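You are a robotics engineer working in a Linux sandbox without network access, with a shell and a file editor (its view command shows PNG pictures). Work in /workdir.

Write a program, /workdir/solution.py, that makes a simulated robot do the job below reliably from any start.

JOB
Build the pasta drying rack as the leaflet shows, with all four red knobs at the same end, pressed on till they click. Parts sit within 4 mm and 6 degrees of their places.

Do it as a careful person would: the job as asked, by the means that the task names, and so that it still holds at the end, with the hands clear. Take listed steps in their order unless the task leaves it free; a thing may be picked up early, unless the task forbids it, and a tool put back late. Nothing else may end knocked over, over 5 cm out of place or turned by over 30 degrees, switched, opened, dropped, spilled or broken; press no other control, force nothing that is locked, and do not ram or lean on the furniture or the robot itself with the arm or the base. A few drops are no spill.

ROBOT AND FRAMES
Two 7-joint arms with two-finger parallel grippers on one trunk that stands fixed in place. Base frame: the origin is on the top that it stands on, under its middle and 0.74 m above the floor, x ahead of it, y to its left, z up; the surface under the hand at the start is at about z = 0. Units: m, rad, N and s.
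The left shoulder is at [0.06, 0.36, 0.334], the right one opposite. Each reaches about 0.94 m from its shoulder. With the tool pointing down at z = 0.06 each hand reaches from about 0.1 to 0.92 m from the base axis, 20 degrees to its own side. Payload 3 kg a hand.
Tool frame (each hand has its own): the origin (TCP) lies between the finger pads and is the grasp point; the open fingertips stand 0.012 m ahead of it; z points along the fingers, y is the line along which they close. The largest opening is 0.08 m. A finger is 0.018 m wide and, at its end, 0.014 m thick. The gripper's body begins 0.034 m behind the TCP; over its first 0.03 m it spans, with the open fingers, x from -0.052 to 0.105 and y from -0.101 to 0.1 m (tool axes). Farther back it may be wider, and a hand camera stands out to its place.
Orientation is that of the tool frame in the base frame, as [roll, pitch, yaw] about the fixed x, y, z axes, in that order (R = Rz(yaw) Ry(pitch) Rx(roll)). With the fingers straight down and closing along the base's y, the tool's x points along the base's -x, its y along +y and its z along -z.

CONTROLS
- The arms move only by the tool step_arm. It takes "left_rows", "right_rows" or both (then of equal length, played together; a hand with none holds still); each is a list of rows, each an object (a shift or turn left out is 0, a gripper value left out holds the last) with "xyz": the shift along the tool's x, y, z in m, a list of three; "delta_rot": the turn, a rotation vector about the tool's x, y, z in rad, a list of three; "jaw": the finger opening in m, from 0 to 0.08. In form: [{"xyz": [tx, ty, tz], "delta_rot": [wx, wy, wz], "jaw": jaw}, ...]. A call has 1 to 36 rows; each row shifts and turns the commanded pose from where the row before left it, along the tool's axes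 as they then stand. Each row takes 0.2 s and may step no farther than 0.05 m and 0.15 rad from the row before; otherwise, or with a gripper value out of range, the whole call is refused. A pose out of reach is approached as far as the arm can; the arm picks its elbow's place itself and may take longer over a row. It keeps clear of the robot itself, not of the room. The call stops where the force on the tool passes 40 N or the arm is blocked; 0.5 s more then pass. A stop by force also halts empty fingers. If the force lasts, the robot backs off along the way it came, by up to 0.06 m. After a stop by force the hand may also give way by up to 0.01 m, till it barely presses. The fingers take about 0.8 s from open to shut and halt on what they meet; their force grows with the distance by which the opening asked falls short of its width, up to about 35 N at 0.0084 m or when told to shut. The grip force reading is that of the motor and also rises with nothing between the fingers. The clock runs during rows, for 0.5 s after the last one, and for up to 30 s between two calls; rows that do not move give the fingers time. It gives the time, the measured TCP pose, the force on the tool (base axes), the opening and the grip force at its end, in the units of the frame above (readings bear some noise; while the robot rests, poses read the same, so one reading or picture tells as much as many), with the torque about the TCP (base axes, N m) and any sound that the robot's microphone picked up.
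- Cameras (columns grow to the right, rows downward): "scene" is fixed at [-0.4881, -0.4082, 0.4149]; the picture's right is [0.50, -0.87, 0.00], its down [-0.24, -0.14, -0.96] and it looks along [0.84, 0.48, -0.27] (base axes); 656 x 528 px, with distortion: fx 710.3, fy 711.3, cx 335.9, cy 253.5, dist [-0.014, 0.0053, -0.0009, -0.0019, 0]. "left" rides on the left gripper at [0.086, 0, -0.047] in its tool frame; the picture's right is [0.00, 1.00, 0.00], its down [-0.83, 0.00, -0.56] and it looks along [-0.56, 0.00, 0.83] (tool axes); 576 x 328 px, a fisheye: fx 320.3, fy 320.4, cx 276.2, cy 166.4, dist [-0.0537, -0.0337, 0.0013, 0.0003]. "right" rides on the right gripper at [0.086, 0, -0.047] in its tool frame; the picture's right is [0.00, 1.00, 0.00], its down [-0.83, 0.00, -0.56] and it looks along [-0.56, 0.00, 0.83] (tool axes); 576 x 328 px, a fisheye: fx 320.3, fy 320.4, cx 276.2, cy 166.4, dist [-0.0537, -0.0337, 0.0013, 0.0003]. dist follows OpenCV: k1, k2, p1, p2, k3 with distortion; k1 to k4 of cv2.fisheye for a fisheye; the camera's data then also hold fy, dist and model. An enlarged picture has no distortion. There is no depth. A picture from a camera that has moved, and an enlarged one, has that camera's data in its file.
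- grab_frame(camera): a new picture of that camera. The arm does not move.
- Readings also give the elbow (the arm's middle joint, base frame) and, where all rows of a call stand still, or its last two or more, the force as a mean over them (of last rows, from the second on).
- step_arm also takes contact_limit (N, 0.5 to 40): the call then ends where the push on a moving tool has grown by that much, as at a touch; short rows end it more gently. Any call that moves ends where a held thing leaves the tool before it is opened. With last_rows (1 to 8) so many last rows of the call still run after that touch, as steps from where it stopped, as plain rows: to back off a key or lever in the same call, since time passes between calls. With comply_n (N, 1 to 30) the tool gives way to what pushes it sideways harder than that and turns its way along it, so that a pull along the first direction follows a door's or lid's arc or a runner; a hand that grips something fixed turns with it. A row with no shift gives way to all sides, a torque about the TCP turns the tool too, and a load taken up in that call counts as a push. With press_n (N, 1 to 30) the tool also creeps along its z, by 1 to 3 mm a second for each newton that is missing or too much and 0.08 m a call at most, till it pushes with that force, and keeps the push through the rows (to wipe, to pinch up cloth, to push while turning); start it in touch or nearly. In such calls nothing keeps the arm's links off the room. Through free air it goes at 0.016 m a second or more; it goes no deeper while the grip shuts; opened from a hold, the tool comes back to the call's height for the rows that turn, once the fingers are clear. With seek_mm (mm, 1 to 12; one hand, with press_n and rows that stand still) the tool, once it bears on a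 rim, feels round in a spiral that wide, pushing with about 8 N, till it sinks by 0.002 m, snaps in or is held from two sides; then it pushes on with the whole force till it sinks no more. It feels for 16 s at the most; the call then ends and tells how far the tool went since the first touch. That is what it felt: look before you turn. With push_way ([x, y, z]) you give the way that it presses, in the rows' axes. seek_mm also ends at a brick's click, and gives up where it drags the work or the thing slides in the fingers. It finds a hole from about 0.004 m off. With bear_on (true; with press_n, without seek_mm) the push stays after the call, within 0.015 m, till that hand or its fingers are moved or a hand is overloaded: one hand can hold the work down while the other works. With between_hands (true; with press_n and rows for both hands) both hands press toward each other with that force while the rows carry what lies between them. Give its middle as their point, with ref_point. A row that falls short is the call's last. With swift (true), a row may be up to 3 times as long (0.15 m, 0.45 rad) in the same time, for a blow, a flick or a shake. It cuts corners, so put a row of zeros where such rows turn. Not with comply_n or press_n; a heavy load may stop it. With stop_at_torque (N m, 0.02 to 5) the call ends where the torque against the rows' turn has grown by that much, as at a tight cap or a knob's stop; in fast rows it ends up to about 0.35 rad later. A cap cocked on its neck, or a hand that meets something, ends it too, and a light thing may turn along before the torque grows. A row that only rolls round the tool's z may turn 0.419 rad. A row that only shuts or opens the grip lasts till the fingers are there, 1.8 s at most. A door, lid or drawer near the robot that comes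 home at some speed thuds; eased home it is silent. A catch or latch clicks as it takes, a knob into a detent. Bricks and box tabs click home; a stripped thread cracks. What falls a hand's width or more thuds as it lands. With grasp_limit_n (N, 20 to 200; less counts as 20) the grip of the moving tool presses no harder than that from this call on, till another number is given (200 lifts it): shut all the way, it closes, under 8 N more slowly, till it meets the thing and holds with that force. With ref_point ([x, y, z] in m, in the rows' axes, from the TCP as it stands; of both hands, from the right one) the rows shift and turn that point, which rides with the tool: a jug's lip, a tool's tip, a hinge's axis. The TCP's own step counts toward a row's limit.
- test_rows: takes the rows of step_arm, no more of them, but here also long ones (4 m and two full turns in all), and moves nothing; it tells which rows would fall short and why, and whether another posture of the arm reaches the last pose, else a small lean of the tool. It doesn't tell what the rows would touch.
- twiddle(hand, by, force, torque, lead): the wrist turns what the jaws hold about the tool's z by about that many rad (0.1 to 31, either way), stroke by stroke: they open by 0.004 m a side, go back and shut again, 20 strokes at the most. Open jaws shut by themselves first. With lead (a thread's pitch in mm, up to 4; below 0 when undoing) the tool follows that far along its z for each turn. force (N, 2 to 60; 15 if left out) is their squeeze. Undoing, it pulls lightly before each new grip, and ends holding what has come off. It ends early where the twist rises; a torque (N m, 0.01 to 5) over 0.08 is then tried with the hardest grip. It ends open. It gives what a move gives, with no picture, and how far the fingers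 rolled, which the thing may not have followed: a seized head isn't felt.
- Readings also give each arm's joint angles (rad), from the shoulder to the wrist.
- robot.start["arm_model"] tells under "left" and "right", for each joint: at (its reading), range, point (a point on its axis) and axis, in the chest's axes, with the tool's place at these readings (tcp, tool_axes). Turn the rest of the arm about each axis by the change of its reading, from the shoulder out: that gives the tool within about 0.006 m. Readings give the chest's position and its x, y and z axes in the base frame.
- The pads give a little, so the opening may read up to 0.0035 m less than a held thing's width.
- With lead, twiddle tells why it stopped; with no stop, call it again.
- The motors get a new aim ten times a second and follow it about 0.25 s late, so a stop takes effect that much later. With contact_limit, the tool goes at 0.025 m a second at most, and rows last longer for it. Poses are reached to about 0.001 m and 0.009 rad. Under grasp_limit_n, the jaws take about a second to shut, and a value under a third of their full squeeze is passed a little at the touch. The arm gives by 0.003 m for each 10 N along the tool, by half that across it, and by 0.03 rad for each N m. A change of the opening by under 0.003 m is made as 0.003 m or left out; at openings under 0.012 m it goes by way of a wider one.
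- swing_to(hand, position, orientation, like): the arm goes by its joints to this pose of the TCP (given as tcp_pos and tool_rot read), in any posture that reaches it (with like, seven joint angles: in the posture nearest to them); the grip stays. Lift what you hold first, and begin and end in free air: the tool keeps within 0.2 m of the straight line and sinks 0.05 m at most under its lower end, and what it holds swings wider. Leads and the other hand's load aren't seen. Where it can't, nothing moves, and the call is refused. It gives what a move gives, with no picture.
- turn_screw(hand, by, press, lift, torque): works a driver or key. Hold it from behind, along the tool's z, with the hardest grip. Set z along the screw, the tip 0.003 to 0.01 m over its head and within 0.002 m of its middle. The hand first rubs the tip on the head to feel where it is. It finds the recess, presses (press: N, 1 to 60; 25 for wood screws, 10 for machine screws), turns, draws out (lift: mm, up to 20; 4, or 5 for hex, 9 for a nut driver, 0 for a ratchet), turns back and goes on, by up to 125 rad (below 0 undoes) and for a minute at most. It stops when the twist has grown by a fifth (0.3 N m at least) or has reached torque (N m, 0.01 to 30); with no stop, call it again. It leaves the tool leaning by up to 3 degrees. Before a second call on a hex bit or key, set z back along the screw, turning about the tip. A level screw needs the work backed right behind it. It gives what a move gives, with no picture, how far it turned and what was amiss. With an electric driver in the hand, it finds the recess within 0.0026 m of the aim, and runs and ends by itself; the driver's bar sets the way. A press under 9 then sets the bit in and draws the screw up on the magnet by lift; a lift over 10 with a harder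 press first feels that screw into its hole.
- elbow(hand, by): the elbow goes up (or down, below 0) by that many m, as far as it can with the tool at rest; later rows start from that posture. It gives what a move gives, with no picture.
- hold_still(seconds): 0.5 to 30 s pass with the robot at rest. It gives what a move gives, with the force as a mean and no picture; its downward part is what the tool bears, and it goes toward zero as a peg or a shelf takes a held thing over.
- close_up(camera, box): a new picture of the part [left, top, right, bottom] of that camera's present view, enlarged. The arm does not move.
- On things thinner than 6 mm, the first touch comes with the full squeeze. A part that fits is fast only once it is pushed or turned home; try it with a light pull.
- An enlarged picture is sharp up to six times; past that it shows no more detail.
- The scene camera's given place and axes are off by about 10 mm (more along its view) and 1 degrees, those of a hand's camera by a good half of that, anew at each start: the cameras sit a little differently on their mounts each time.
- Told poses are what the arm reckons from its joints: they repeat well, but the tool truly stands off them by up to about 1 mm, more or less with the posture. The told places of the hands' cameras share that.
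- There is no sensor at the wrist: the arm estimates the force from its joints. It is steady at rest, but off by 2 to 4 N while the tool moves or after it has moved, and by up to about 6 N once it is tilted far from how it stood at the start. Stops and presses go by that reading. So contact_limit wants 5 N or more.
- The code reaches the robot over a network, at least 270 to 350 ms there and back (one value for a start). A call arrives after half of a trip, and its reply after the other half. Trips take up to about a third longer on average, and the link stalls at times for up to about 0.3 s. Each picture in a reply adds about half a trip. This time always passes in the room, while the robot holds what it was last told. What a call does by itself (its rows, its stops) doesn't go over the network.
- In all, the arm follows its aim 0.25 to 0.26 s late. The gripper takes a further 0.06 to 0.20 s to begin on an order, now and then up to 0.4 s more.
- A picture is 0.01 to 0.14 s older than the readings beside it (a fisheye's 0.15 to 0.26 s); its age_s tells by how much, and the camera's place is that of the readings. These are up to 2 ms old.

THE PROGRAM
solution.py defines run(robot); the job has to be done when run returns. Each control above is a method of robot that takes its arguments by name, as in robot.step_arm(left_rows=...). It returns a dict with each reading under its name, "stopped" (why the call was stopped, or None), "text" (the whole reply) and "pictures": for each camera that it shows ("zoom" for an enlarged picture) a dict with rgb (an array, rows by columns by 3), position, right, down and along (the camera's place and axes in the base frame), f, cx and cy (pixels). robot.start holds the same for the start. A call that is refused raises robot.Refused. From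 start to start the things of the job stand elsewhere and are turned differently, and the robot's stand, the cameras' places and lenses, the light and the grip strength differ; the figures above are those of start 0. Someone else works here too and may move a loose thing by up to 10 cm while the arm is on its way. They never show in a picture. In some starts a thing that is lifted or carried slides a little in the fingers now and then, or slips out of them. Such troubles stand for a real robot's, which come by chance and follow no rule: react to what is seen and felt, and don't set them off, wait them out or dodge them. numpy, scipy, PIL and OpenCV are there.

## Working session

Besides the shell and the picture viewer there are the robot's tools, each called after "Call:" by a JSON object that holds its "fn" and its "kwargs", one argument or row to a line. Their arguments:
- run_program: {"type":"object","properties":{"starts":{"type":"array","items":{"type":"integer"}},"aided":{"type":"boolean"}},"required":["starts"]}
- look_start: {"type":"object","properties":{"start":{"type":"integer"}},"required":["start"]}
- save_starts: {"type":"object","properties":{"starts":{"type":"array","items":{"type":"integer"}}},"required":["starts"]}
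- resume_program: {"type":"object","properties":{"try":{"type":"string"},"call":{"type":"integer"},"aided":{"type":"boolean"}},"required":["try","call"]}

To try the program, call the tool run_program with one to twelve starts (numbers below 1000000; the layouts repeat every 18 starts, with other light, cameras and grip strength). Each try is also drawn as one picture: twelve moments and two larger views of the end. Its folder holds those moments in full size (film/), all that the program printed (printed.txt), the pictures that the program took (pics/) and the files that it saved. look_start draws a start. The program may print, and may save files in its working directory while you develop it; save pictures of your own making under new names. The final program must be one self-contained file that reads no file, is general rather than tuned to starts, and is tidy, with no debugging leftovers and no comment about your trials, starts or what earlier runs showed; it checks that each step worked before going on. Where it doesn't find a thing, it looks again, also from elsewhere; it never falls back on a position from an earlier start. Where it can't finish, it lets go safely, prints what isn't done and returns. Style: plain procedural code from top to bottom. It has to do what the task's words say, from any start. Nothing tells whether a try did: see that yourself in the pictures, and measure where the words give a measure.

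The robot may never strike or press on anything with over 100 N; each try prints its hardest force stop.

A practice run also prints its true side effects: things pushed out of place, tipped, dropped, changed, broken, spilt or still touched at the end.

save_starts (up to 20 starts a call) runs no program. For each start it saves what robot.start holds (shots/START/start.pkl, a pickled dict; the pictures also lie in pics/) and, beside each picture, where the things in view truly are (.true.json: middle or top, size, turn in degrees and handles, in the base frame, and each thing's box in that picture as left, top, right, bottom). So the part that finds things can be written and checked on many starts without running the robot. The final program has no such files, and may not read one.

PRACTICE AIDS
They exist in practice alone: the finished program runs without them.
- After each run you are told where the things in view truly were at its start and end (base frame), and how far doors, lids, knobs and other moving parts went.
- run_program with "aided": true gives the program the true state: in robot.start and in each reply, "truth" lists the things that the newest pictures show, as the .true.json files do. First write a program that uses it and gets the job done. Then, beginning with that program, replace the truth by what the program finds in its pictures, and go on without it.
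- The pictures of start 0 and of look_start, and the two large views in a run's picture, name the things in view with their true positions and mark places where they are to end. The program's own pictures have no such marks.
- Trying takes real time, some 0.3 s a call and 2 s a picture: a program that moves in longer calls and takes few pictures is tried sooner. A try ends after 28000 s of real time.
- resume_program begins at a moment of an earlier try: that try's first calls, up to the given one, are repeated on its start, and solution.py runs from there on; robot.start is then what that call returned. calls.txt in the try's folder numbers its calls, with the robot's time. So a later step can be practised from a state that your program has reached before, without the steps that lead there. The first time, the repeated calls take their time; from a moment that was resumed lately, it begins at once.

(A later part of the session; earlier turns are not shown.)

Call:
{"fn": "run_program", "kwargs": {
  "starts": [82,89,90,91,92,93,95,99,101,103,104,106],
  "aided": true
}}

```text
start 82: the program ran to its end; ended at 1476 s after 708 calls; force stops 0; side effects: none; picture: runs/031_start82/film.png
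truly, at the start (base frame, m): pasta rack base middle [0.136, 0.159, 0.019], turned 180.0 degrees; flour tray middle [0.354, -0.048, 0.018], turned -121.0 degrees; rack upright middle [0.271, -0.214, 0.094], turned -89.0 degrees; rack upright middle [0.272, -0.279, 0.094], turned -89.0 degrees; drying rod middle [0.194, 0.472, 0.027], turned -175.0 degrees; drying rod middle [0.244, 0.477, 0.027], turned -175.0 degrees; drying rod middle [0.295, 0.481, 0.027], turned -175.0 degrees; drying rod middle [0.344, 0.485, 0.027], turned 5.0 degrees; rod knob middle [0.183, -0.071, 0.021], turned 1.0 degrees; rod knob middle [0.184, -0.131, 0.021], turned 1.0 degrees; rod knob middle [0.243, -0.07, 0.021], turned 1.0 degrees; rod knob middle [0.244, -0.13, 0.021], turned 1.0 degrees; pasta rack leaflet middle [0.553, 0.433, 0.133], turned -90.0 degrees; rod board middle [0.269, 0.479, 0.014], turned -85.0 degrees; upright board middle [0.27, -0.169, 0.015], turned -89.0 degrees
truly, at the end (base frame, m): pasta rack base middle [0.369, 0.176, 0.019], turned -90.0 degrees; flour tray middle [0.369, 0.175, 0.04], turned -90.0 degrees; rack upright middle [0.369, 0.266, 0.094], turned 90.0 degrees; rack upright middle [0.369, 0.086, 0.094], turned 90.0 degrees; drying rod middle [0.435, 0.178, 0.159], turned 180.0 degrees; drying rod middle [0.391, 0.178, 0.159], turned 180.0 degrees; drying rod middle [0.347, 0.178, 0.159], turned 180.0 degrees; drying rod middle [0.303, 0.177, 0.159], turned 180.0 degrees; rod knob middle [0.347, 0.068, 0.159], turned 0.0 degrees; rod knob middle [0.435, 0.069, 0.159], turned 0.0 degrees; rod knob middle [0.303, 0.068, 0.159], turned 0.0 degrees; rod knob middle [0.391, 0.069, 0.159], turned 0.0 degrees; pasta rack leaflet middle [0.553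, 0.433, 0.133], turned -90.0 degrees; gingham napkin middle [0.276, -0.468, 0.021], its own corners [[0.241, -0.417, 0.0], [0.187, -0.488, 0.0], [0.387, -0.566, 0.0], [0.347, -0.399, 0.0]], 32% lying open; rod board middle [0.269, 0.479, 0.014], turned -85.0 degrees
The rack is built.

start 89: the program ran to its end; ended at 1422 s after 693 calls; force stops 0; side effects: none; picture: runs/031_start89/film.png
truly, at the start (base frame, m): pasta rack base middle [0.215, 0.112, 0.019], turned 165.0 degrees; flour tray middle [0.411, -0.115, 0.018], turned -107.0 degrees; rack upright middle [0.302, -0.258, 0.094], turned -94.0 degrees; rack upright middle [0.297, -0.323, 0.094], turned -94.0 degrees; drying rod middle [0.221, 0.39, 0.027], turned -179.0 degrees; drying rod middle [0.272, 0.391, 0.027], turned -179.0 degrees; drying rod middle [0.322, 0.392, 0.027], turned -179.0 degrees; drying rod middle [0.372, 0.393, 0.027], turned 1.0 degrees; rod knob middle [0.226, -0.108, 0.021], turned -4.0 degrees; rod knob middle [0.222, -0.168, 0.021], turned -4.0 degrees; rod knob middle [0.286, -0.112, 0.021], turned -4.0 degrees; rod knob middle [0.282, -0.171, 0.021], turned -4.0 degrees; pasta rack leaflet middle [0.544, 0.343, 0.133], turned -95.0 degrees; rod board middle [0.297, 0.391, 0.014], turned -89.0 degrees
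truly, at the end (base frame, m): pasta rack base middle [0.35, 0.095, 0.019], turned 90.0 degrees; flour tray middle [0.35, 0.094, 0.04], turned -90.0 degrees; rack upright middle [0.349, 0.185, 0.094], turned -89.0 degrees; rack upright middle [0.35, 0.006, 0.094], turned -90.0 degrees; drying rod middle [0.416, 0.098, 0.159], turned -179.0 degrees; drying rod middle [0.372, 0.098, 0.159], turned -179.0 degrees; drying rod middle [0.328, 0.097, 0.159], turned -180.0 degrees; drying rod middle [0.284, 0.096, 0.159], turned -180.0 degrees; rod knob middle [0.329, -0.012, 0.159], turned -180.0 degrees; rod knob middle [0.417, -0.011, 0.159], turned 1.0 degrees; rod knob middle [0.284, -0.013, 0.159], turned 0.0 degrees; rod knob middle [0.373, -0.011, 0.159], turned 1.0 degrees; pasta rack leaflet middle [0.544, 0.343, 0.133], turned -95.0 degrees; gingham napkin middle [0.326, -0.518, 0.021], its own corners [[0.291, -0.467, 0.0], [0.237, -0.538, 0.0], [0.437, -0.616, 0.0], [0.397, -0.449, 0.0]], 32% lying open; rod board middle [0.297, 0.391, 0.014], turned -89.0 degrees
The rack is built.

start 90: the program ran to its end; ended at 1540 s after 731 calls; force stops 1, the hardest at 40 N; side effects: none; picture: runs/031_start90/film.png
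truly, at the start (base frame, m): pasta rack base middle [0.238, 0.144, 0.019], turned 61.0 degrees; flour tray middle [0.372, -0.082, 0.018], turned 171.0 degrees; rack upright middle [0.278, -0.21, 0.094], turned -90.0 degrees; rack upright middle [0.278, -0.275, 0.094], turned -90.0 degrees; drying rod middle [0.246, 0.514, 0.027], turned -178.0 degrees; drying rod middle [0.297, 0.515, 0.027], turned -178.0 degrees; drying rod middle [0.346, 0.517, 0.027], turned 2.0 degrees; rod knob middle [0.193, -0.065, 0.021], turned 0.0 degrees; rod knob middle [0.193, -0.125, 0.021], turned 0.0 degrees; rod knob middle [0.253, -0.065, 0.021], turned 0.0 degrees; rod knob middle [0.253, -0.125, 0.021], turned 0.0 degrees; pasta rack leaflet middle [0.547, 0.341, 0.133], turned -95.0 degrees; upright board middle [0.278, -0.165, 0.015], turned -90.0 degrees; rod board middle [0.271, 0.514, 0.014], turned -88.0 degrees
truly, at the end (base frame, m): pasta rack base middle [0.349, 0.125, 0.019], turned 90.0 degrees; flour tray middle [0.349, 0.126, 0.04], turned 90.0 degrees; rack upright middle [0.349, 0.216, 0.094], turned 90.0 degrees; rack upright middle [0.349, 0.035, 0.094], turned 90.0 degrees; drying rod middle [0.415, 0.127, 0.159], turned 180.0 degrees; drying rod middle [0.371, 0.127, 0.159], turned 180.0 degrees; drying rod middle [0.327, 0.127, 0.159], turned -180.0 degrees; drying rod middle [0.283, 0.127, 0.159], turned 180.0 degrees; rod knob middle [0.327, 0.018, 0.159], turned 0.0 degrees; rod knob middle [0.415, 0.018, 0.159], turned 0.0 degrees; rod knob middle [0.283, 0.018, 0.159], turned 0.0 degrees; rod knob middle [0.371, 0.018, 0.159], turned 0.0 degrees; pasta rack leaflet middle [0.547, 0.341, 0.133], turned -95.0 degrees; gingham napkin middle [0.276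, -0.468, 0.021], its own corners [[0.241, -0.417, 0.0], [0.187, -0.488, 0.0], [0.387, -0.566, 0.0], [0.347, -0.399, 0.0]], 32% lying open; rod board middle [0.271, 0.514, 0.014], turned -88.0 degrees
Setback: the tray has been moved.
The rack is built.

start 91: the program ran to its end; ended at 1479 s after 721 calls; force stops 0; side effects: none; picture: runs/031_start91/film.png
truly, at the start (base frame, m): pasta rack base middle [0.352, 0.095, 0.019], turned -175.0 degrees; flour tray middle [0.425, -0.042, 0.018], turned 167.0 degrees; rack upright middle [0.389, -0.209, 0.094], turned -73.0 degrees; rack upright middle [0.407, -0.272, 0.094], turned -73.0 degrees; drying rod middle [0.237, 0.499, 0.027], turned 157.0 degrees; drying rod middle [0.284, 0.479, 0.027], turned 157.0 degrees; drying rod middle [0.33, 0.46, 0.027], turned 157.0 degrees; drying rod middle [0.376, 0.44, 0.027], turned -23.0 degrees; rod knob middle [0.266, -0.094, 0.021], turned 16.0 degrees; rod knob middle [0.283, -0.152, 0.021], turned 16.0 degrees; rod knob middle [0.323, -0.077, 0.021], turned 16.0 degrees; rod knob middle [0.34, -0.135, 0.021], turned 16.0 degrees; pasta rack leaflet middle [0.596, 0.356, 0.133], turned -90.0 degrees; upright board middle [0.376, -0.166, 0.015], turned -73.0 degrees
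truly, at the end (base frame, m): pasta rack base middle [0.371, 0.149, 0.019], turned -90.0 degrees; flour tray middle [0.371, 0.149, 0.04], turned -90.0 degrees; rack upright middle [0.371, 0.239, 0.094], turned 90.0 degrees; rack upright middle [0.372, 0.06, 0.094], turned 90.0 degrees; drying rod middle [0.438, 0.152, 0.159], turned -180.0 degrees; drying rod middle [0.394, 0.152, 0.159], turned -179.0 degrees; drying rod middle [0.35, 0.152, 0.159], turned -180.0 degrees; drying rod middle [0.306, 0.151, 0.159], turned -180.0 degrees; rod knob middle [0.395, 0.043, 0.159], turned 1.0 degrees; rod knob middle [0.438, 0.042, 0.159], turned 0.0 degrees; rod knob middle [0.307, 0.041, 0.159], turned 0.0 degrees; rod knob middle [0.35, 0.043, 0.159], turned 0.0 degrees; gingham napkin middle [0.326, -0.468, 0.021], its own corners [[0.291, -0.417, 0.0], [0.237, -0.488, 0.0], [0.437, -0.566, 0.0], [0.397, -0.399, 0.0]], 32% lying open; pasta rack leaflet middle [0.596, 0.356, 0.133], turned -90.0 degrees; rod board middle [0.307, 0.47, 0.014], turned -113.0 degrees
The rack is built.

start 92: the program ran to its end; ended at 1756 s after 798 calls; force stops 0; side effects: none; picture: runs/031_start92/film.png
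truly, at the start (base frame, m): pasta rack base middle [0.237, -0.005, 0.019], turned 51.0 degrees; flour tray middle [0.393, -0.261, 0.018], turned -94.0 degrees; rack upright middle [0.315, -0.362, 0.094], turned -94.0 degrees; rack upright middle [0.31, -0.427, 0.094], turned -94.0 degrees; drying rod middle [0.242, 0.364, 0.027], turned 168.0 degrees; drying rod middle [0.291, 0.354, 0.027], turned 168.0 degrees; drying rod middle [0.34, 0.343, 0.027], turned 168.0 degrees; drying rod middle [0.389, 0.332, 0.027], turned -12.0 degrees; rod knob middle [0.242, -0.211, 0.021], turned -5.0 degrees; rod knob middle [0.237, -0.271, 0.021], turned -5.0 degrees; rod knob middle [0.301, -0.216, 0.021], turned -5.0 degrees; rod knob middle [0.297, -0.276, 0.021], turned -5.0 degrees; pasta rack leaflet middle [0.582, 0.263, 0.133], turned -88.0 degrees; upright board middle [0.319, -0.318, 0.015], turned -94.0 degrees; gingham napkin middle [0.326, -0.618, 0.021], its own corners [[0.291, -0.567, 0.0], [0.237, -0.638, 0.0], [0.437, -0.716, 0.0], [0.397, -0.549, 0.0]], 32% lying open
truly, at the end (base frame, m): pasta rack base middle [0.37, 0.037, 0.019], turned 90.0 degrees; flour tray middle [0.371, 0.037, 0.04], turned -89.0 degrees; rack upright middle [0.37, -0.053, 0.094], turned -89.0 degrees; rack upright middle [0.37, 0.126, 0.094], turned -90.0 degrees; drying rod middle [0.436, 0.039, 0.159], turned -180.0 degrees; drying rod middle [0.393, 0.038, 0.159], turned -180.0 degrees; drying rod middle [0.348, 0.039, 0.159], turned 180.0 degrees; drying rod middle [0.304, 0.039, 0.159], turned -180.0 degrees; rod knob middle [0.393, -0.071, 0.159], turned -180.0 degrees; rod knob middle [0.437, -0.07, 0.159], turned 0.0 degrees; rod knob middle [0.304, -0.07, 0.159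], turned -180.0 degrees; rod knob middle [0.348, -0.07, 0.159], turned 180.0 degrees; gingham napkin middle [0.326, -0.618, 0.021], its own corners [[0.291, -0.567, 0.0], [0.237, -0.638, 0.0], [0.437, -0.716, 0.0], [0.397, -0.549, 0.0]], 32% lying open; rod board middle [0.315, 0.348, 0.014], turned -102.0 degrees; upright board middle [0.321, -0.318, 0.015], turned -95.0 degrees; pasta rack leaflet middle [0.582, 0.263, 0.133], turned -88.0 degrees
The rack is built.

start 93: the program ran to its end; ended at 1983 s after 929 calls; force stops 0; side effects: none; picture: runs/031_start93/film.png
truly, at the start (base frame, m): pasta rack base middle [0.229, -0.007, 0.019], turned -105.0 degrees; flour tray middle [0.403, -0.28, 0.018], turned 160.0 degrees; rack upright middle [0.304, -0.363, 0.094], turned -89.0 degrees; rack upright middle [0.305, -0.428, 0.094], turned -89.0 degrees; drying rod middle [0.257, 0.328, 0.027], turned -173.0 degrees; drying rod middle [0.307, 0.334, 0.027], turned -173.0 degrees; drying rod middle [0.357, 0.341, 0.027], turned -173.0 degrees; drying rod middle [0.406, 0.347, 0.027], turned 7.0 degrees; rod knob middle [0.216, -0.22, 0.021], turned 1.0 degrees; rod knob middle [0.217, -0.28, 0.021], turned 1.0 degrees; rod knob middle [0.276, -0.218, 0.021], turned 1.0 degrees; rod knob middle [0.277, -0.278, 0.021], turned 1.0 degrees; pasta rack leaflet middle [0.606, 0.233, 0.133], turned -89.0 degrees; upright board middle [0.303, -0.318, 0.015], turned -89.0 degrees; gingham napkin middle [0.326, -0.618, 0.021], its own corners [[0.291, -0.567, 0.0], [0.237, -0.638, 0.0], [0.437, -0.716, 0.0], [0.397, -0.549, 0.0]], 32% lying open
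truly, at the end (base frame, m): pasta rack base middle [0.37, 0.037, 0.019], turned -90.0 degrees; flour tray middle [0.37, 0.037, 0.04], turned 90.0 degrees; rack upright middle [0.37, -0.053, 0.094], turned 90.0 degrees; rack upright middle [0.37, 0.126, 0.094], turned 90.0 degrees; drying rod middle [0.436, 0.038, 0.159], turned -180.0 degrees; drying rod middle [0.393, 0.038, 0.159], turned 0.0 degrees; drying rod middle [0.348, 0.038, 0.159], turned -180.0 degrees; drying rod middle [0.305, 0.038, 0.159], turned -180.0 degrees; rod knob middle [0.393, -0.071, 0.159], turned 0.0 degrees; rod knob middle [0.436, -0.071, 0.159], turned -180.0 degrees; rod knob middle [0.305, -0.071, 0.159], turned 0.0 degrees; rod knob middle [0.348, -0.071, 0.159], turned -180.0 degrees; gingham napkin middle [0.326, -0.618, 0.021], its own corners [[0.291, -0.567, 0.0], [0.237, -0.638, 0.0], [0.437, -0.716, 0.0], [0.397, -0.549, 0.0]], 32% lying open; rod board middle [0.332, 0.338, 0.014], turned -83.0 degrees; upright board middle [0.303, -0.318, 0.015], turned -89.0 degrees; pasta rack leaflet middle [0.606, 0.233, 0.133], turned -89.0 degrees
Setback: the rod slipped out of the fingers.
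Setback: the knob slipped out of the fingers.
Setback: the knob could not be carried over.
Setback: the right hand found no place to look from.
The rack is built.

start 95: the program ran to its end; ended at 1307 s after 656 calls; force stops 0; side effects: none; picture: runs/031_start95/film.png
truly, at the start (base frame, m): pasta rack base middle [0.337, 0.195, 0.019], turned -99.0 degrees; flour tray middle [0.442, -0.021, 0.018], turned -126.0 degrees; rack upright middle [0.328, -0.16, 0.094], turned -90.0 degrees; rack upright middle [0.328, -0.225, 0.094], turned -90.0 degrees; drying rod middle [0.245, 0.563, 0.027], turned 174.0 degrees; drying rod middle [0.295, 0.557, 0.027], turned 174.0 degrees; drying rod middle [0.346, 0.552, 0.027], turned 174.0 degrees; drying rod middle [0.395, 0.547, 0.027], turned -6.0 degrees; rod knob middle [0.243, -0.015, 0.021], turned 0.0 degrees; rod knob middle [0.243, -0.075, 0.021], turned 0.0 degrees; rod knob middle [0.303, -0.015, 0.021], turned 0.0 degrees; rod knob middle [0.303, -0.075, 0.021], turned 0.0 degrees; pasta rack leaflet middle [0.596, 0.498, 0.133], turned -85.0 degrees; rod board middle [0.32, 0.555, 0.014], turned -96.0 degrees; upright board middle [0.328, -0.115, 0.015], turned -90.0 degrees
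truly, at the end (base frame, m): pasta rack base middle [0.368, 0.18, 0.019], turned -89.0 degrees; flour tray middle [0.368, 0.182, 0.04], turned 91.0 degrees; rack upright middle [0.367, 0.271, 0.094], turned 91.0 degrees; rack upright middle [0.369, 0.09, 0.094], turned 91.0 degrees; drying rod middle [0.434, 0.183, 0.159], turned -179.0 degrees; drying rod middle [0.39, 0.182, 0.159], turned -179.0 degrees; drying rod middle [0.346, 0.182, 0.159], turned -179.0 degrees; drying rod middle [0.302, 0.181, 0.159], turned -179.0 degrees; rod knob middle [0.347, 0.073, 0.159], turned 1.0 degrees; rod knob middle [0.436, 0.074, 0.159], turned 1.0 degrees; rod knob middle [0.304, 0.072, 0.159], turned 1.0 degrees; rod knob middle [0.392, 0.073, 0.159], turned 1.0 degrees; gingham napkin middle [0.326, -0.418, 0.021], its own corners [[0.291, -0.367, 0.0], [0.237, -0.438, 0.0], [0.437, -0.516, 0.0], [0.397, -0.349, 0.0]], 32% lying open; pasta rack leaflet middle [0.596, 0.498, 0.133], turned -85.0 degrees; rod board middle [0.32, 0.555, 0.014], turned -96.0 degrees
The rack is built.

start 99: the program ran to its end; ended at 1314 s after 641 calls; force stops 0; side effects: none; picture: runs/031_start99/film.png
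truly, at the start (base frame, m): pasta rack base middle [0.191, 0.157, 0.019], turned -166.0 degrees; flour tray middle [0.404, -0.114, 0.018], turned 83.0 degrees; rack upright middle [0.332, -0.206, 0.094], turned -107.0 degrees; rack upright middle [0.314, -0.268, 0.094], turned -107.0 degrees; drying rod middle [0.251, 0.443, 0.027], turned 170.0 degrees; drying rod middle [0.301, 0.435, 0.027], turned 170.0 degrees; drying rod middle [0.351, 0.426, 0.027], turned 170.0 degrees; drying rod middle [0.4, 0.418, 0.027], turned -10.0 degrees; rod knob middle [0.292, -0.043, 0.021], turned -17.0 degrees; rod knob middle [0.275, -0.1, 0.021], turned -17.0 degrees; rod knob middle [0.35, -0.06, 0.021], turned -17.0 degrees; rod knob middle [0.333, -0.117, 0.021], turned -17.0 degrees; pasta rack leaflet middle [0.574, 0.363, 0.133], turned -91.0 degrees; rod board middle [0.325, 0.43, 0.014], turned -100.0 degrees; upright board middle [0.345, -0.163, 0.015], turned -107.0 degrees
truly, at the end (base frame, m): pasta rack base middle [0.38, 0.134, 0.019], turned -90.0 degrees; flour tray middle [0.379, 0.133, 0.04], turned 90.0 degrees; rack upright middle [0.381, 0.224, 0.094], turned -90.0 degrees; rack upright middle [0.38, 0.044, 0.094], turned -89.0 degrees; drying rod middle [0.446, 0.136, 0.159], turned 180.0 degrees; drying rod middle [0.403, 0.135, 0.159], turned 180.0 degrees; drying rod middle [0.358, 0.136, 0.159], turned 180.0 degrees; drying rod middle [0.314, 0.135, 0.159], turned 180.0 degrees; rod knob middle [0.357, 0.027, 0.159], turned 0.0 degrees; rod knob middle [0.445, 0.027, 0.159], turned 0.0 degrees; rod knob middle [0.313, 0.026, 0.159], turned 0.0 degrees; rod knob middle [0.402, 0.026, 0.159], turned 0.0 degrees; gingham napkin middle [0.326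, -0.468, 0.021], its own corners [[0.291, -0.417, 0.0], [0.237, -0.488, 0.0], [0.437, -0.566, 0.0], [0.397, -0.399, 0.0]], 32% lying open; pasta rack leaflet middle [0.574, 0.363, 0.133], turned -91.0 degrees; rod board middle [0.327, 0.43, 0.014], turned -100.0 degrees
The rack is built.

start 101: the program ran to its end; ended at 1355 s after 666 calls; force stops 0; side effects: none; picture: runs/031_start101/film.png
truly, at the start (base frame, m): pasta rack base middle [0.317, 0.15, 0.019], turned -97.0 degrees; flour tray middle [0.429, -0.099, 0.018], turned -33.0 degrees; rack upright middle [0.318, -0.198, 0.094], turned -89.0 degrees; rack upright middle [0.319, -0.263, 0.094], turned -89.0 degrees; drying rod middle [0.253, 0.446, 0.027], turned -165.0 degrees; drying rod middle [0.302, 0.459, 0.027], turned -165.0 degrees; drying rod middle [0.351, 0.473, 0.027], turned -165.0 degrees; drying rod middle [0.398, 0.486, 0.027], turned 15.0 degrees; rod knob middle [0.231, -0.055, 0.021], turned 1.0 degrees; rod knob middle [0.232, -0.114, 0.021], turned 1.0 degrees; rod knob middle [0.291, -0.054, 0.021], turned 1.0 degrees; rod knob middle [0.292, -0.114, 0.021], turned 1.0 degrees; pasta rack leaflet middle [0.609, 0.427, 0.133], turned -91.0 degrees; rod board middle [0.326, 0.466, 0.014], turned -75.0 degrees; upright board middle [0.317, -0.153, 0.015], turned -89.0 degrees
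truly, at the end (base frame, m): pasta rack base middle [0.37, 0.144, 0.019], turned -90.0 degrees; flour tray middle [0.369, 0.142, 0.04], turned -90.0 degrees; rack upright middle [0.369, 0.233, 0.094], turned 91.0 degrees; rack upright middle [0.37, 0.054, 0.094], turned 91.0 degrees; drying rod middle [0.435, 0.148, 0.159], turned -179.0 degrees; drying rod middle [0.392, 0.147, 0.159], turned -179.0 degrees; drying rod middle [0.348, 0.146, 0.159], turned -179.0 degrees; drying rod middle [0.303, 0.146, 0.159], turned -179.0 degrees; rod knob middle [0.349, 0.037, 0.159], turned 1.0 degrees; rod knob middle [0.437, 0.039, 0.159], turned 1.0 degrees; rod knob middle [0.304, 0.037, 0.159], turned 1.0 degrees; rod knob middle [0.393, 0.038, 0.159], turned 1.0 degrees; gingham napkin middle [0.326, -0.468, 0.021], its own corners [[0.291, -0.417, 0.0], [0.237, -0.488, 0.0], [0.437, -0.566, 0.0], [0.397, -0.399, 0.0]], 32% lying open; pasta rack leaflet middle [0.609, 0.427, 0.133], turned -91.0 degrees; rod board middle [0.326, 0.466, 0.014], turned -75.0 degrees
The rack is built.

start 103: the program ran to its end; ended at 1635 s after 793 calls; force stops 0; side effects: none; picture: runs/031_start103/film.png
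truly, at the start (base frame, m): pasta rack base middle [0.241, -0.017, 0.019], turned 144.0 degrees; flour tray middle [0.408, -0.242, 0.018], turned -24.0 degrees; rack upright middle [0.33, -0.349, 0.094], turned -85.0 degrees; rack upright middle [0.335, -0.414, 0.094], turned -85.0 degrees; drying rod middle [0.253, 0.299, 0.027], turned 178.0 degrees; drying rod middle [0.304, 0.297, 0.027], turned 178.0 degrees; drying rod middle [0.354, 0.295, 0.027], turned 178.0 degrees; drying rod middle [0.404, 0.293, 0.027], turned -2.0 degrees; rod knob middle [0.233, -0.212, 0.021], turned 5.0 degrees; rod knob middle [0.238, -0.272, 0.021], turned 5.0 degrees; rod knob middle [0.292, -0.207, 0.021], turned 5.0 degrees; rod knob middle [0.298, -0.266, 0.021], turned 5.0 degrees; upright board middle [0.326, -0.304, 0.015], turned -85.0 degrees; pasta rack leaflet middle [0.574, 0.194, 0.133], turned -89.0 degrees; gingham napkin middle [0.326, -0.618, 0.021], its own corners [[0.291, -0.567, 0.0], [0.237, -0.638, 0.0], [0.437, -0.716, 0.0], [0.397, -0.549, 0.0]], 32% lying open
truly, at the end (base frame, m): pasta rack base middle [0.37, 0.001, 0.019], turned 90.0 degrees; flour tray middle [0.37, 0.002, 0.04], turned -90.0 degrees; rack upright middle [0.371, -0.089, 0.094], turned 90.0 degrees; rack upright middle [0.369, 0.092, 0.094], turned 90.0 degrees; drying rod middle [0.436, 0.004, 0.159], turned -179.0 degrees; drying rod middle [0.392, 0.004, 0.159], turned -180.0 degrees; drying rod middle [0.348, 0.003, 0.159], turned -179.0 degrees; drying rod middle [0.304, 0.003, 0.159], turned -179.0 degrees; rod knob middle [0.393, -0.106, 0.159], turned 0.0 degrees; rod knob middle [0.437, -0.105, 0.159], turned 1.0 degrees; rod knob middle [0.305, -0.106, 0.159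], turned 1.0 degrees; rod knob middle [0.35, -0.106, 0.159], turned 1.0 degrees; gingham napkin middle [0.326, -0.618, 0.021], its own corners [[0.291, -0.567, 0.0], [0.237, -0.638, 0.0], [0.437, -0.716, 0.0], [0.397, -0.549, 0.0]], 32% lying open; upright board middle [0.328, -0.304, 0.015], turned -85.0 degrees; rod board middle [0.328, 0.296, 0.014], turned -92.0 degrees; pasta rack leaflet middle [0.574, 0.194, 0.133], turned -89.0 degrees
The rack is built.

start 104: the program ran to its end; ended at 1440 s after 672 calls; force stops 0; side effects: none; picture: runs/031_start104/film.png
truly, at the start (base frame, m): pasta rack base middle [0.256, 0.154, 0.019], turned 14.0 degrees; flour tray middle [0.43, -0.068, 0.018], turned -90.0 degrees; rack upright middle [0.422, -0.2, 0.094], turned -72.0 degrees; rack upright middle [0.442, -0.262, 0.094], turned -72.0 degrees; drying rod middle [0.239, 0.398, 0.027], turned -170.0 degrees; drying rod middle [0.289, 0.406, 0.027], turned -170.0 degrees; drying rod middle [0.339, 0.415, 0.027], turned -170.0 degrees; drying rod middle [0.387, 0.423, 0.027], turned 10.0 degrees; rod knob middle [0.297, -0.088, 0.021], turned 18.0 degrees; rod knob middle [0.315, -0.145, 0.021], turned 18.0 degrees; rod knob middle [0.354, -0.07, 0.021], turned 18.0 degrees; rod knob middle [0.372, -0.127, 0.021], turned 18.0 degrees; pasta rack leaflet middle [0.585, 0.349, 0.133], turned -91.0 degrees; upright board middle [0.408, -0.157, 0.015], turned -72.0 degrees; rod board middle [0.313, 0.411, 0.014], turned -80.0 degrees
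truly, at the end (base frame, m): pasta rack base middle [0.369, 0.134, 0.019], turned 95.0 degrees; flour tray middle [0.368, 0.135, 0.04], turned -85.0 degrees; rack upright middle [0.361, 0.224, 0.094], turned 95.0 degrees; rack upright middle [0.377, 0.045, 0.094], turned 95.0 degrees; drying rod middle [0.434, 0.143, 0.159], turned -175.0 degrees; drying rod middle [0.39, 0.138, 0.159], turned -175.0 degrees; drying rod middle [0.347, 0.134, 0.159], turned -175.0 degrees; drying rod middle [0.303, 0.13, 0.159], turned -175.0 degrees; rod knob middle [0.4, 0.029, 0.159], turned 5.0 degrees; rod knob middle [0.444, 0.034, 0.159], turned 5.0 degrees; rod knob middle [0.312, 0.021, 0.159], turned 5.0 degrees; rod knob middle [0.357, 0.025, 0.159], turned 5.0 degrees; gingham napkin middle [0.326, -0.468, 0.021], its own corners [[0.291, -0.417, 0.0], [0.237, -0.488, 0.0], [0.437, -0.566, 0.0], [0.397, -0.399, 0.0]], 32% lying open; pasta rack leaflet middle [0.585, 0.349, 0.133], turned -91.0 degrees; rod board middle [0.313, 0.411, 0.014], turned -80.0 degrees
Setback: the rod sticks.
The rack is built.

start 106: the program ran to its end; ended at 1511 s after 703 calls; force stops 0; side effects: none; picture: runs/031_start106/film.png
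truly, at the start (base frame, m): pasta rack base middle [0.228, -0.006, 0.019], turned -1.0 degrees; flour tray middle [0.445, -0.198, 0.018], turned -15.0 degrees; rack upright middle [0.387, -0.362, 0.094], turned -84.0 degrees; rack upright middle [0.394, -0.427, 0.094], turned -84.0 degrees; drying rod middle [0.251, 0.367, 0.027], turned 153.0 degrees; drying rod middle [0.296, 0.344, 0.027], turned 153.0 degrees; drying rod middle [0.341, 0.322, 0.027], turned 153.0 degrees; drying rod middle [0.385, 0.299, 0.027], turned -27.0 degrees; rod knob middle [0.288, -0.227, 0.021], turned 6.0 degrees; rod knob middle [0.294, -0.286, 0.021], turned 6.0 degrees; rod knob middle [0.347, -0.22, 0.021], turned 6.0 degrees; rod knob middle [0.354, -0.28, 0.021], turned 6.0 degrees; pasta rack leaflet middle [0.602, 0.263, 0.133], turned -92.0 degrees; upright board middle [0.383, -0.317, 0.015], turned -84.0 degrees; gingham napkin middle [0.326, -0.618, 0.021], its own corners [[0.291, -0.567, 0.0], [0.237, -0.638, 0.0], [0.436, -0.716, 0.0], [0.397, -0.549, 0.0]], 32% lying open
truly, at the end (base frame, m): pasta rack base middle [0.37, 0.01, 0.019], turned 90.0 degrees; flour tray middle [0.37, 0.01, 0.04], turned 90.0 degrees; rack upright middle [0.369, -0.08, 0.094], turned 90.0 degrees; rack upright middle [0.37, 0.1, 0.094], turned 90.0 degrees; drying rod middle [0.436, 0.011, 0.159], turned 180.0 degrees; drying rod middle [0.392, 0.011, 0.159], turned 180.0 degrees; drying rod middle [0.348, 0.011, 0.159], turned -180.0 degrees; drying rod middle [0.303, 0.011, 0.159], turned 180.0 degrees; rod knob middle [0.392, -0.098, 0.159], turned 0.0 degrees; rod knob middle [0.436, -0.098, 0.159], turned 0.0 degrees; rod knob middle [0.303, -0.098, 0.159], turned 0.0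 degrees; rod knob middle [0.348, -0.098, 0.159], turned 0.0 degrees; gingham napkin middle [0.326, -0.618, 0.021], its own corners [[0.291, -0.567, 0.0], [0.237, -0.638, 0.0], [0.436, -0.716, 0.0], [0.397, -0.549, 0.0]], 32% lying open; upright board middle [0.383, -0.317, 0.015], turned -84.0 degrees; rod board middle [0.319, 0.333, 0.014], turned -117.0 degrees; pasta rack leaflet middle [0.602, 0.263, 0.133], turned -92.0 degrees
Setback: the base has been moved.
The rack is built.
```

```bash
cd /workdir; for s in 101 91 89; do echo "== $s"; ./t 031_start$s true_up 14 330; done; echo; grep -n "force" runs/031_start90/trace.txt | cut -c1-300 | head
```

```text
== 101
== 031_start101
#658 1333.8s > true_up []
 inspect 129 b[370.1,144.2,32.2]0.75 u[-89.3,-0.6]0.78 u[90.1,-0.5]0.83 r[-97.4,-67.5]0.76 r[-95.0,-23.4]0.78 r[-89.6,20.8]0.76 r[-98.6,64.4]0.82 k[107.1,-66.2]0.85 k[106.5,-21.7]0.87 k[105.9,22.5]0.83 k[105.3,65.9]0.88
 #665 1347.7s stands_true -> True
#665 1347.7s PRINT The rack is built. 
real 2053 cpu 220 pics 130
== 91
== 031_start91
#711 1455.1s > true_up []
 inspect 133 b[371.1,150.1,31.8]0.71 u[-89.1,-0.4]0.85 u[90.1,0.1]0.82 r[-96.3,-66.1]0.73 r[-97.3,-22.4]0.74 r[-88.9,21.4]0.76 r[-96.7,66.0]0.81 k[107.9,-65.4]0.85 k[106.3,-21.9]0.82 k[106.7,22.8]0.75 k[107.5,66.4]0.74
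 #719 1470.0s stands_true -> True
#719 1470.0s PRINT The rack is built. 
real 2169 cpu 222 pics 134
== 89
== 031_start89
#685 1401.3s > true_up []
 inspect 135 b[350.5,95.1,32.1]0.64 u[-89.8,-1.0]0.78 u[89.4,-0.3]0.84 r[-95.6,-67.5]0.81 r[-97.0,-23.3]0.79 r[-97.4,20.3]0.69 r[-89.1,64.5]0.71 k[108.1,-66.8]0.84 k[106.9,-21.8]0.83 k[106.5,22.5]0.80 k[106.7,66.3]0.71
 #692 1415.0s stands_true -> True
#692 1415.0s PRINT The rack is built. 
real 2190 cpu 238 pics 136

236:     #587 1252.9s step_arm ['stopped in row 17 (left hand): the force on the tool passed its limit at 40 N'] l F[ 1.8  1.9 -1.2] M[-0.32, 0.28, 0.12] p[252.0, -63.5, 29.3] w19.5
```

```bash
cd /workdir && grep -n "PRINT\|REFUSED" runs/031_start*/trace.txt | cut -c1-220; for s in 82 89 90 91 92 93 95 99 101 103 104 106; do tail -1 runs/031_start$s/trace.txt; done
```

```text
runs/031_start101/trace.txt:274:#665 1347.7s PRINT The rack is built. 
runs/031_start103/trace.txt:164:     REFUSED swing_to swing_to was refused (it found no way there; nothing moved)
runs/031_start103/trace.txt:316:#792 1628.4s PRINT The rack is built. 
runs/031_start104/trace.txt:127:#326 735.4s PRINT Setback: the rod sticks. ['fit_rod', 'thread_rod']
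runs/031_start104/trace.txt:273:#671 1433.3s PRINT The rack is built. 
runs/031_start106/trace.txt:11:#41 96.1s PRINT Setback: the base has been moved. ['set_base', 'close_on']
runs/031_start106/trace.txt:298:#702 1503.8s PRINT The rack is built. 
runs/031_start82/trace.txt:285:#706 1468.3s PRINT The rack is built. 
runs/031_start89/trace.txt:284:#692 1415.0s PRINT The rack is built. 
runs/031_start90/trace.txt:48:#128 310.2s PRINT Setback: the tray has been moved. ['fit_tray', 'fetch', 'pick', 'take_hold', 'close_on']
runs/031_start90/trace.txt:301:#730 1532.5s PRINT The rack is built. 
runs/031_start91/trace.txt:278:#719 1470.0s PRINT The rack is built. 
runs/031_start92/trace.txt:316:#797 1748.8s PRINT The rack is built. 
runs/031_start93/trace.txt:123:#303 649.4s PRINT Setback: the rod slipped out of the fingers. ['fit_rod', 'thread_rod', 'carry', 'check_grip']
runs/031_start93/trace.txt:247:#597 1271.5s PRINT Setback: the knob slipped out of the fingers. ['fit_knob', 'slip_knob_on', 'fetch', 'rehandle', 'put_down', 'carry', 'check_grip']
runs/031_start93/trace.txt:263:     REFUSED swing_to swing_to was refused (it found no way there; nothing moved)
runs/031_start93/trace.txt:286:#688 1495.8s PRINT Setback: the knob could not be carried over. ['fit_knob', 'slip_knob_on', 'carry']
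runs/031_start93/trace.txt:314:#693 1504.8s PRINT Setback: the right hand found no place to look from. ['find_rack', 'rack_views', 'look']
runs/031_start93/trace.txt:418:#928 1976.0s PRINT The rack is built. 
runs/031_start95/trace.txt:264:#655 1299.7s PRINT The rack is built. 
runs/031_start99/trace.txt:264:#640 1307.2s PRINT The rack is built. 
real 2118 cpu 233 pics 135
real 2190 cpu 238 pics 136
real 2318 cpu 328 pics 147
real 2169 cpu 222 pics 134
real 2434 cpu 259 pics 149
real 2677 cpu 340 pics 184
real 1983 cpu 219 pics 130
real 2072 cpu 225 pics 127
real 2053 cpu 220 pics 130
real 2328 cpu 255 pics 150
real 2140 cpu 238 pics 136
real 2186 cpu 249 pics 140
```

```bash
cd /workdir && sed -n 226,246p runs/031_start90/trace.txt | cut -c1-260; echo; sed -n 240,318p runs/031_start93/trace.txt | cut -c1-230 | grep -v "travel \[right" ; echo; sed -n 112,135p runs/031_start104/trace.txt | cut -c1-260
```

```text
#564 1192.5s > fit_knob [0.022]
   inspect 123 b[349.6, 124.9, 32.1]0.66 u[-84.7, -0.5, 128.5]0.82 u[89.8, 0.1, 128.3]0.68 r[-95.1, -67.5, 128.4]0.67 r[-96.4, -23.4, 128.2]0.74 r[-96.9, 20.7, 128.2]0.84 r[-94.7, 64.9, 128.0]0.83 k[109.1, -66.0, 127.2]0.91 k[107.5, -22.2, 127.2]0.81
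#571 1206.9s > examine [right,knobT[254.3, -125.2, 21.3][0.0, -0.0, -92.1]]
     best knob [124, 125] T[252.9, -124.6, 20.9][-0.1, 0.0, -90.3] d [ 0.1  0.2  3.7 -1.5  1.1 -5.5] q 0.84
     locate knob [124, 125] T[252.9, -124.6, 21.0][-0.1, 0.1, -90.0] d [-0.  -0.   0.1  0.7  0.8  5.1] q 0.87
  #575 1219.8s examine  -> knobT[252.9, -124.6, 21.0][0.0, 0.1, -90.0]
#576 1225.9s > pick [left,knobT[252.9, -124.6, 21.0][0.0, 0.1, -90.0],[T[-0.0, -0.0, 7.5][-179.9, 0.0, -90.0],0.021,0.029,[0.0, 0.0, 50.0],T[0.0, 0.0, 0.0][-10.0, 0.0, 0.0]]]
     locate knob [126] T[251.4, -125.8, 21.0][-0.0, 0.1, -89.9] d [ 1.2 -1.5 -0.  -0.  -0.   1.5] q 0.71
  #584 1245.0s pick  -> None
#584 1245.0s > put_down [left,T[253.1, -64.1, 20.4][0.0, 0.1, -89.9]]
     #587 1252.9s step_arm ['stopped in row 17 (left hand): the force on the tool passed its limit at 40 N'] l F[ 1.8  1.9 -1.2] M[-0.32, 0.28, 0.12] p[252.0, -63.5, 29.3] w19.5
  #587 1252.9s move [left,T[251.8, -64.1, 27.6][180.0, 9.9, 180.0]] -> False
  #589 1256.0s put_down  -> None
#592 1262.2s > examine [right,knobT[253.1, -64.1, 20.4][0.0, 0.1, -89.9]]
     best knob [127, 128] T[251.4, -62.3, 21.0][-0.0, -0.0, -90.2] d [ 0.1  0.2  3.1 -0.2 -0.2 -7. ] q 0.87
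     locate knob [127, 128] T[251.4, -62.3, 21.2][-0.0, 0.0, -89.9] d [-0.   0.   0.1  0.2  0.7  6.5] q 0.88
  #597 1274.7s examine  -> knobT[251.4, -62.3, 21.2][0.0, 0.0, -89.9]
#597 1274.7s > pick [right,knobT[251.4, -62.3, 21.2][0.0, 0.0, -89.9],[T[2.0, 0.0, 8.0][180.0, 0.0, -0.0],0.022,0.0265,[0.0, 0.0, 50.0],T[0.0, 0.0, 0.0][0.0, 0.0, 0.0]]]
     locate knob [129] T[251.5, -62.7, 21.1][0.0, 0.0, -89.9] d [ 0.5  0.2 -0.1  0.  -0.  -0.3] q 0.93
  #604 1292.0s pick  -> None
     locate upright [130, 131] T[349.9, 34.9, 160.5][0.1, -0.0, -90.3] d [-0.4  0.2  0.5  4.2 -4.4  1.6] q 0.76

#587 1247.1s > pick [left,knobT[277.0, -278.6, 20.2][0.0, -0.1, -88.8],[T[-7.0, 0.0, 7.5][180.0, 0.1, -0.0],0.021,0.029,[0.0, 0.0, 50.0],T[0.0, 0.0, 0.0][0.0, 0.0, 0.0]]]
     locate knob [128] T[277.4, -277.6, 20.3][0.0, -0.1, -88.8] d [-1.   0.4  0.1  0.   0.   0.2] q 0.94
  #595 1266.1s pick  -> None
#595 1266.1s > put_down [left,T[180.3, 39.2, 10.0][0.0, -0.1, -89.6]]
     #597 1271.5s step_arm ['stopped in row 6 (left hand): the held thing left the tool'] l F[-2.7 -0.2  3.2] M[0.27, -0.23, -0.08] p[181.0, 46.1, 66.9] w0.0
  #597 1271.5s move [left,T[180.3, 45.9, 67.1][-179.9, 0.2, -89.7]] -> False
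  #597 1271.5s travel [left,T[180.3, 45.9, 67.1][-179.9, 0.2, -89.7]] -> False
#597 1271.5s PRINT Setback: the knob slipped out of the fingers. ['fit_knob', 'slip_knob_on', 'fetch', 'rehandle', 'put_down', 'carry', 'check_grip']
#599 1273.6s > find_rack []
   inspect 132 b[369.7, 36.5, 31.8]0.77 u[-90.3, 0.3, 128.0]0.68 u[89.5, 0.1, 128.1]0.69 r[-87.9, -65.3, 127.9]0.76 r[-105.2, -21.4, 128.0]0.82 r[-103.8, 22.4, 128.2]0.84 r[-101.8, 65.6, 127.5]0.79 k[108.0, -65.6, 127.1]0.86
  #611 1307.1s find_rack  -> None
#611 1307.1s > fit_knob [-0.022]
   inspect 134 b[369.9, 36.6, 31.4]0.73 u[-90.3, 0.3, 128.1]0.67 u[89.6, 0.2, 128.0]0.68 r[-87.8, -65.3, 128.0]0.72 r[-105.2, -21.4, 128.1]0.80 r[-103.9, 22.4, 128.3]0.80 r[-101.8, 65.6, 127.5]0.77 k[108.0, -65.5, 127.0]0.89
#617 1323.6s > survey [knob]
  #627 1344.0s survey  -> None
#627 1344.0s > examine [right,knobT[181.3, 151.3, 11.0][53.5, -90.0, -53.6]]
     best knob [139, 140] T[181.7, 150.7, 9.8][27.3, -89.8, -24.7] d [-1.   0.1 -0.2 34.7  2.7 -0.5] q 0.98
     locate knob [139, 140] T[181.7, 150.7, 9.8][21.0, -89.8, -17.8] d [-0.   0.   0.   9.7  0.2  0.3] q 0.98
  #632 1361.8s examine  -> knobT[181.7, 150.7, 9.8][0.0, -89.8, -17.8]
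#634 1367.0s > pick [left,knobT[181.7, 150.7, 9.8][0.0, -89.8, -17.8],[T[7.5, -7.0, 0.0][90.1, 0.1, -110.0],0.021,0.029,[0.0, 0.0, 50.0],T[0.0, 0.0, 0.0][80.0, 0.0, 0.0]]]
     locate knob [141] T[181.6, 151.9, 9.8][-0.5, -89.8, -17.4] d [-0.1  1.1  0.4 -0.3 -0.1  0. ] q 0.97
  #641 1389.6s pick  -> None
#641 1389.6s > put_down [left,T[180.3, 39.2, 10.0][0.0, -30.1, -89.6]]
     REFUSED swing_to swing_to was refused (it found no way there; nothing moved)
     #647 1404.6s step_arm ["stopped in row 17 (left hand): the force on the tool changed by as much as was asked; the commanded pose now lies on the row's line, as far along as the tool got"] l F[-2.1  3.1  2.5] M[-0.21, -0.01, -
  #647 1404.6s move [left,T[179.1, 36.1, 20.3][169.1, -39.0, 102.4]] -> False
  #649 1407.6s put_down  -> None
#653 1414.9s > examine [right,knobT[180.3, 39.2, 10.0][0.0, -30.1, -89.6]]
     best knob [142, 143] T[178.8, 12.2, 10.0][179.1, 89.6, -173.9] d [  0.2  -0.1   0.1 -38.7   7.1   0. ] q 0.74
     locate knob [142, 143] T[178.8, 12.2, 9.8][158.6, 89.3, 166.2] d [ 0.2  0.1  0.  -9.3  3.8  4.3] q 0.75
  #659 1425.7s examine  -> knobT[178.8, 12.2, 9.8][-0.0, 89.3, 166.2]
#662 1433.7s > pick [right,knobT[178.8, 12.2, 9.8][-0.0, 89.3, 166.2],[T[-7.6, 0.0, -6.9][0.0, 70.7, 0.0],0.021,0.029,[0.0, 0.0, 50.0],T[0.0, 0.0, 0.0][-170.0, 0.0, 0.0]]]
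     locate knob [144] T[179.0, 12.1, 9.6][-0.0, 89.3, 166.2] d [ 0.3  0.1 -0.2  0.1  0.2 -0. ] q 0.82
  #670 1461.1s pick  -> None
#670 1461.1s > put_down [right,T[180.3, 39.2, 10.0][0.0, 29.9, -89.6]]
     #673 1471.7s step_arm ["stopped in row 17 (right hand): the force on the tool changed by as much as was asked; the commanded pose now lies on the row's line, as far along as the tool got"] r F[-1.1 -1.3 -0.4] M[0.21, -0.16, 0
  #673 1471.7s move [right,T[181.5, 43.1, 19.8][168.8, -39.9, -77.5]] -> False
  #675 1474.7s put_down  -> None
#675 1474.7s > examine [right,knobT[180.3, 39.2, 10.0][0.0, 29.9, -89.6]]
     best knob [145, 146] T[177.7, 50.6, 10.5][0.1, -0.1, -85.2] d [ 0.  -0.   0.1  1.1 -0.5  2.9] q 0.96
     locate knob [145, 146] T[177.7, 50.7, 10.3][0.1, -0.1, -85.2] d [-0.1  0.  -0.2  1.3 -0.3  0.3] q 0.96
  #681 1483.3s examine  -> knobT[177.7, 50.7, 10.3][-0.0, -0.1, -85.2]
#681 1483.3s > pick [right,knobT[177.7, 50.7, 10.3][-0.0, -0.1, -85.2],[T[2.0, 0.0, 8.0][180.0, 0.0, -0.0],0.022,0.0265,[0.0, 0.0, 50.0],T[0.0, 0.0, 0.0][0.0, 0.0, 0.0]]]
     locate knob [147] T[177.5, 51.2, 10.4][0.0, -0.1, -85.2] d [-0.6 -0.1  0.1  0.   0.1 -0.2] q 0.99
  #688 1495.8s pick  -> None
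#688 1495.8s PRINT Setback: the knob could not be carried over. ['fit_knob', 'slip_knob_on', 'carry']
#690 1498.3s > find_rack []
#693 1504.8s PRINT Setback: the right hand found no place to look from. ['find_rack', 'rack_views', 'look']
#695 1514.4s > put_down [right,T[177.5, 51.2, 10.4][0.0, -0.1, -85.2]]
  #699 1523.0s put_down  -> None
#699 1523.0s > find_rack []
   inspect 152 b[369.6, 36.2, 31.3]0.66 u[-90.5, 0.2, 128.0]0.79 u[89.5, -0.6, 128.4]0.73 r[-96.7, -65.2, 127.8]0.71 r[-105.7, -21.2, 127.8]0.80 r[-104.0, 22.3, 128.3]0.81 r[-101.8, 65.7, 127.7]0.73 k[107.9, -65.5, 127.4]0.80

  #294 662.1s lay_fingers  -> None
#296 667.0s > examine [left,rodT[272.9, 500.3, 25.8][0.0, -0.0, -80.2]]
     best rod [71, 72] T[272.1, 500.8, 25.9][-0.0, 0.2, -80.4] d [ 0.   0.   0.1 -0.1  3.6  0.2] q 0.73
     locate rod [71, 72] T[272.1, 500.7, 26.1][-0.0, 0.2, -80.4] d [ 0.   0.1  0.2 -0.1  0.4 -0.2] q 0.73
  #300 676.6s examine  -> rodT[272.1, 500.7, 26.1][0.0, 0.2, -80.4]
#300 676.6s > pick [left,rodT[272.1, 500.7, 26.1][0.0, 0.2, -80.4],[T[53.8, 0.7, 3.8][168.5, -29.5, 5.7],0.01,0.019,[0.0, 0.0, 50.0],T[0.0, 0.0, 0.0][0.0, 0.0, 0.0]]]
     locate rod [73] T[272.4, 500.9, 26.1][0.0, 0.3, -80.4] d [-0.1  0.3  0.   0.   0.1  0.3] q 0.63
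  #306 693.1s pick  -> None
     locate upright [74, 75] T[361.2, 223.5, 160.5][0.0, 0.1, -85.1] d [-0.1 -0.3 -0.6 -4.4 -1.8  0.8] q 0.85
     locate rod [74, 75] T[363.3, 461.0, 160.7][0.0, -0.4, -85.2] d [ 1.3  0.6  0.9  0.  -4.9  0.8] q 0.91
     steer True [-0.4, -0.3, -0.2] [-0.4, -0.1, 0.2] [ 0.3  0.2 -0.5]
     locate upright [76] T[360.6, 224.5, 159.2][-0.2, 0.1, -85.2] d [-0.  -0.1  0.  -2.1  1.   0.9] q 0.88
     #326 735.4s step_arm ["stopped in row 6 (left hand): the force on the tool changed by as much as was asked; the commanded pose now lies on the row's line, as far along as the tool got"] l F[ 1.  -0.4  2.7] M[-0.07, -0.06, 0.09] p[380.4, 256.1, 161.8] w8.6
  #326 735.4s move [left,T[379.2, 248.9, 159.9][168.3, -29.4, -78.8]] -> False
     steer False [-7.0, 0.5, 0.2] [-7.0, 0.6, 0.9] [ 1.  -0.4  2.7]
#326 735.4s PRINT Setback: the rod sticks. ['fit_rod', 'thread_rod']
#328 744.5s > find_rack []
   inspect 80 b[369.2, 134.3, 31.8]0.72 u[-95.5, -0.0, 128.1]0.71 u[90.0, -0.2, 127.9]0.81 r[-106.6, -65.8, 128.2]0.82 r[-104.8, -22.0, 128.2]0.78
  #340 774.4s find_rack  -> None
#340 774.4s > fit_rod [0.022]
   inspect 82 b[369.0, 134.4, 31.7]0.72 u[-95.4, -0.1, 128.2]0.73 u[90.0, -0.2, 128.1]0.80 r[-106.5, -65.7, 128.1]0.86 r[-104.8, -21.9, 128.2]0.81
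     locate upright [83, 84] T[361.0, 229.1, 160.4][-0.0, -2.2, -85.1] d [-0.  -0.3 -0.4 -3.8 -2.   1.1] q 0.85
     locate rod [83, 84] T[362.7, 467.3, 159.5][-0.1, -0.2, -85.0] d [-0.1  0.1 -0.6 -0.  -8.5  1.3] q 0.90
     steer True [-0.1, -0.4, 0.2] [-0.1, -0.6, -0.7] [ 1.3 -0.4 -0.2]
```

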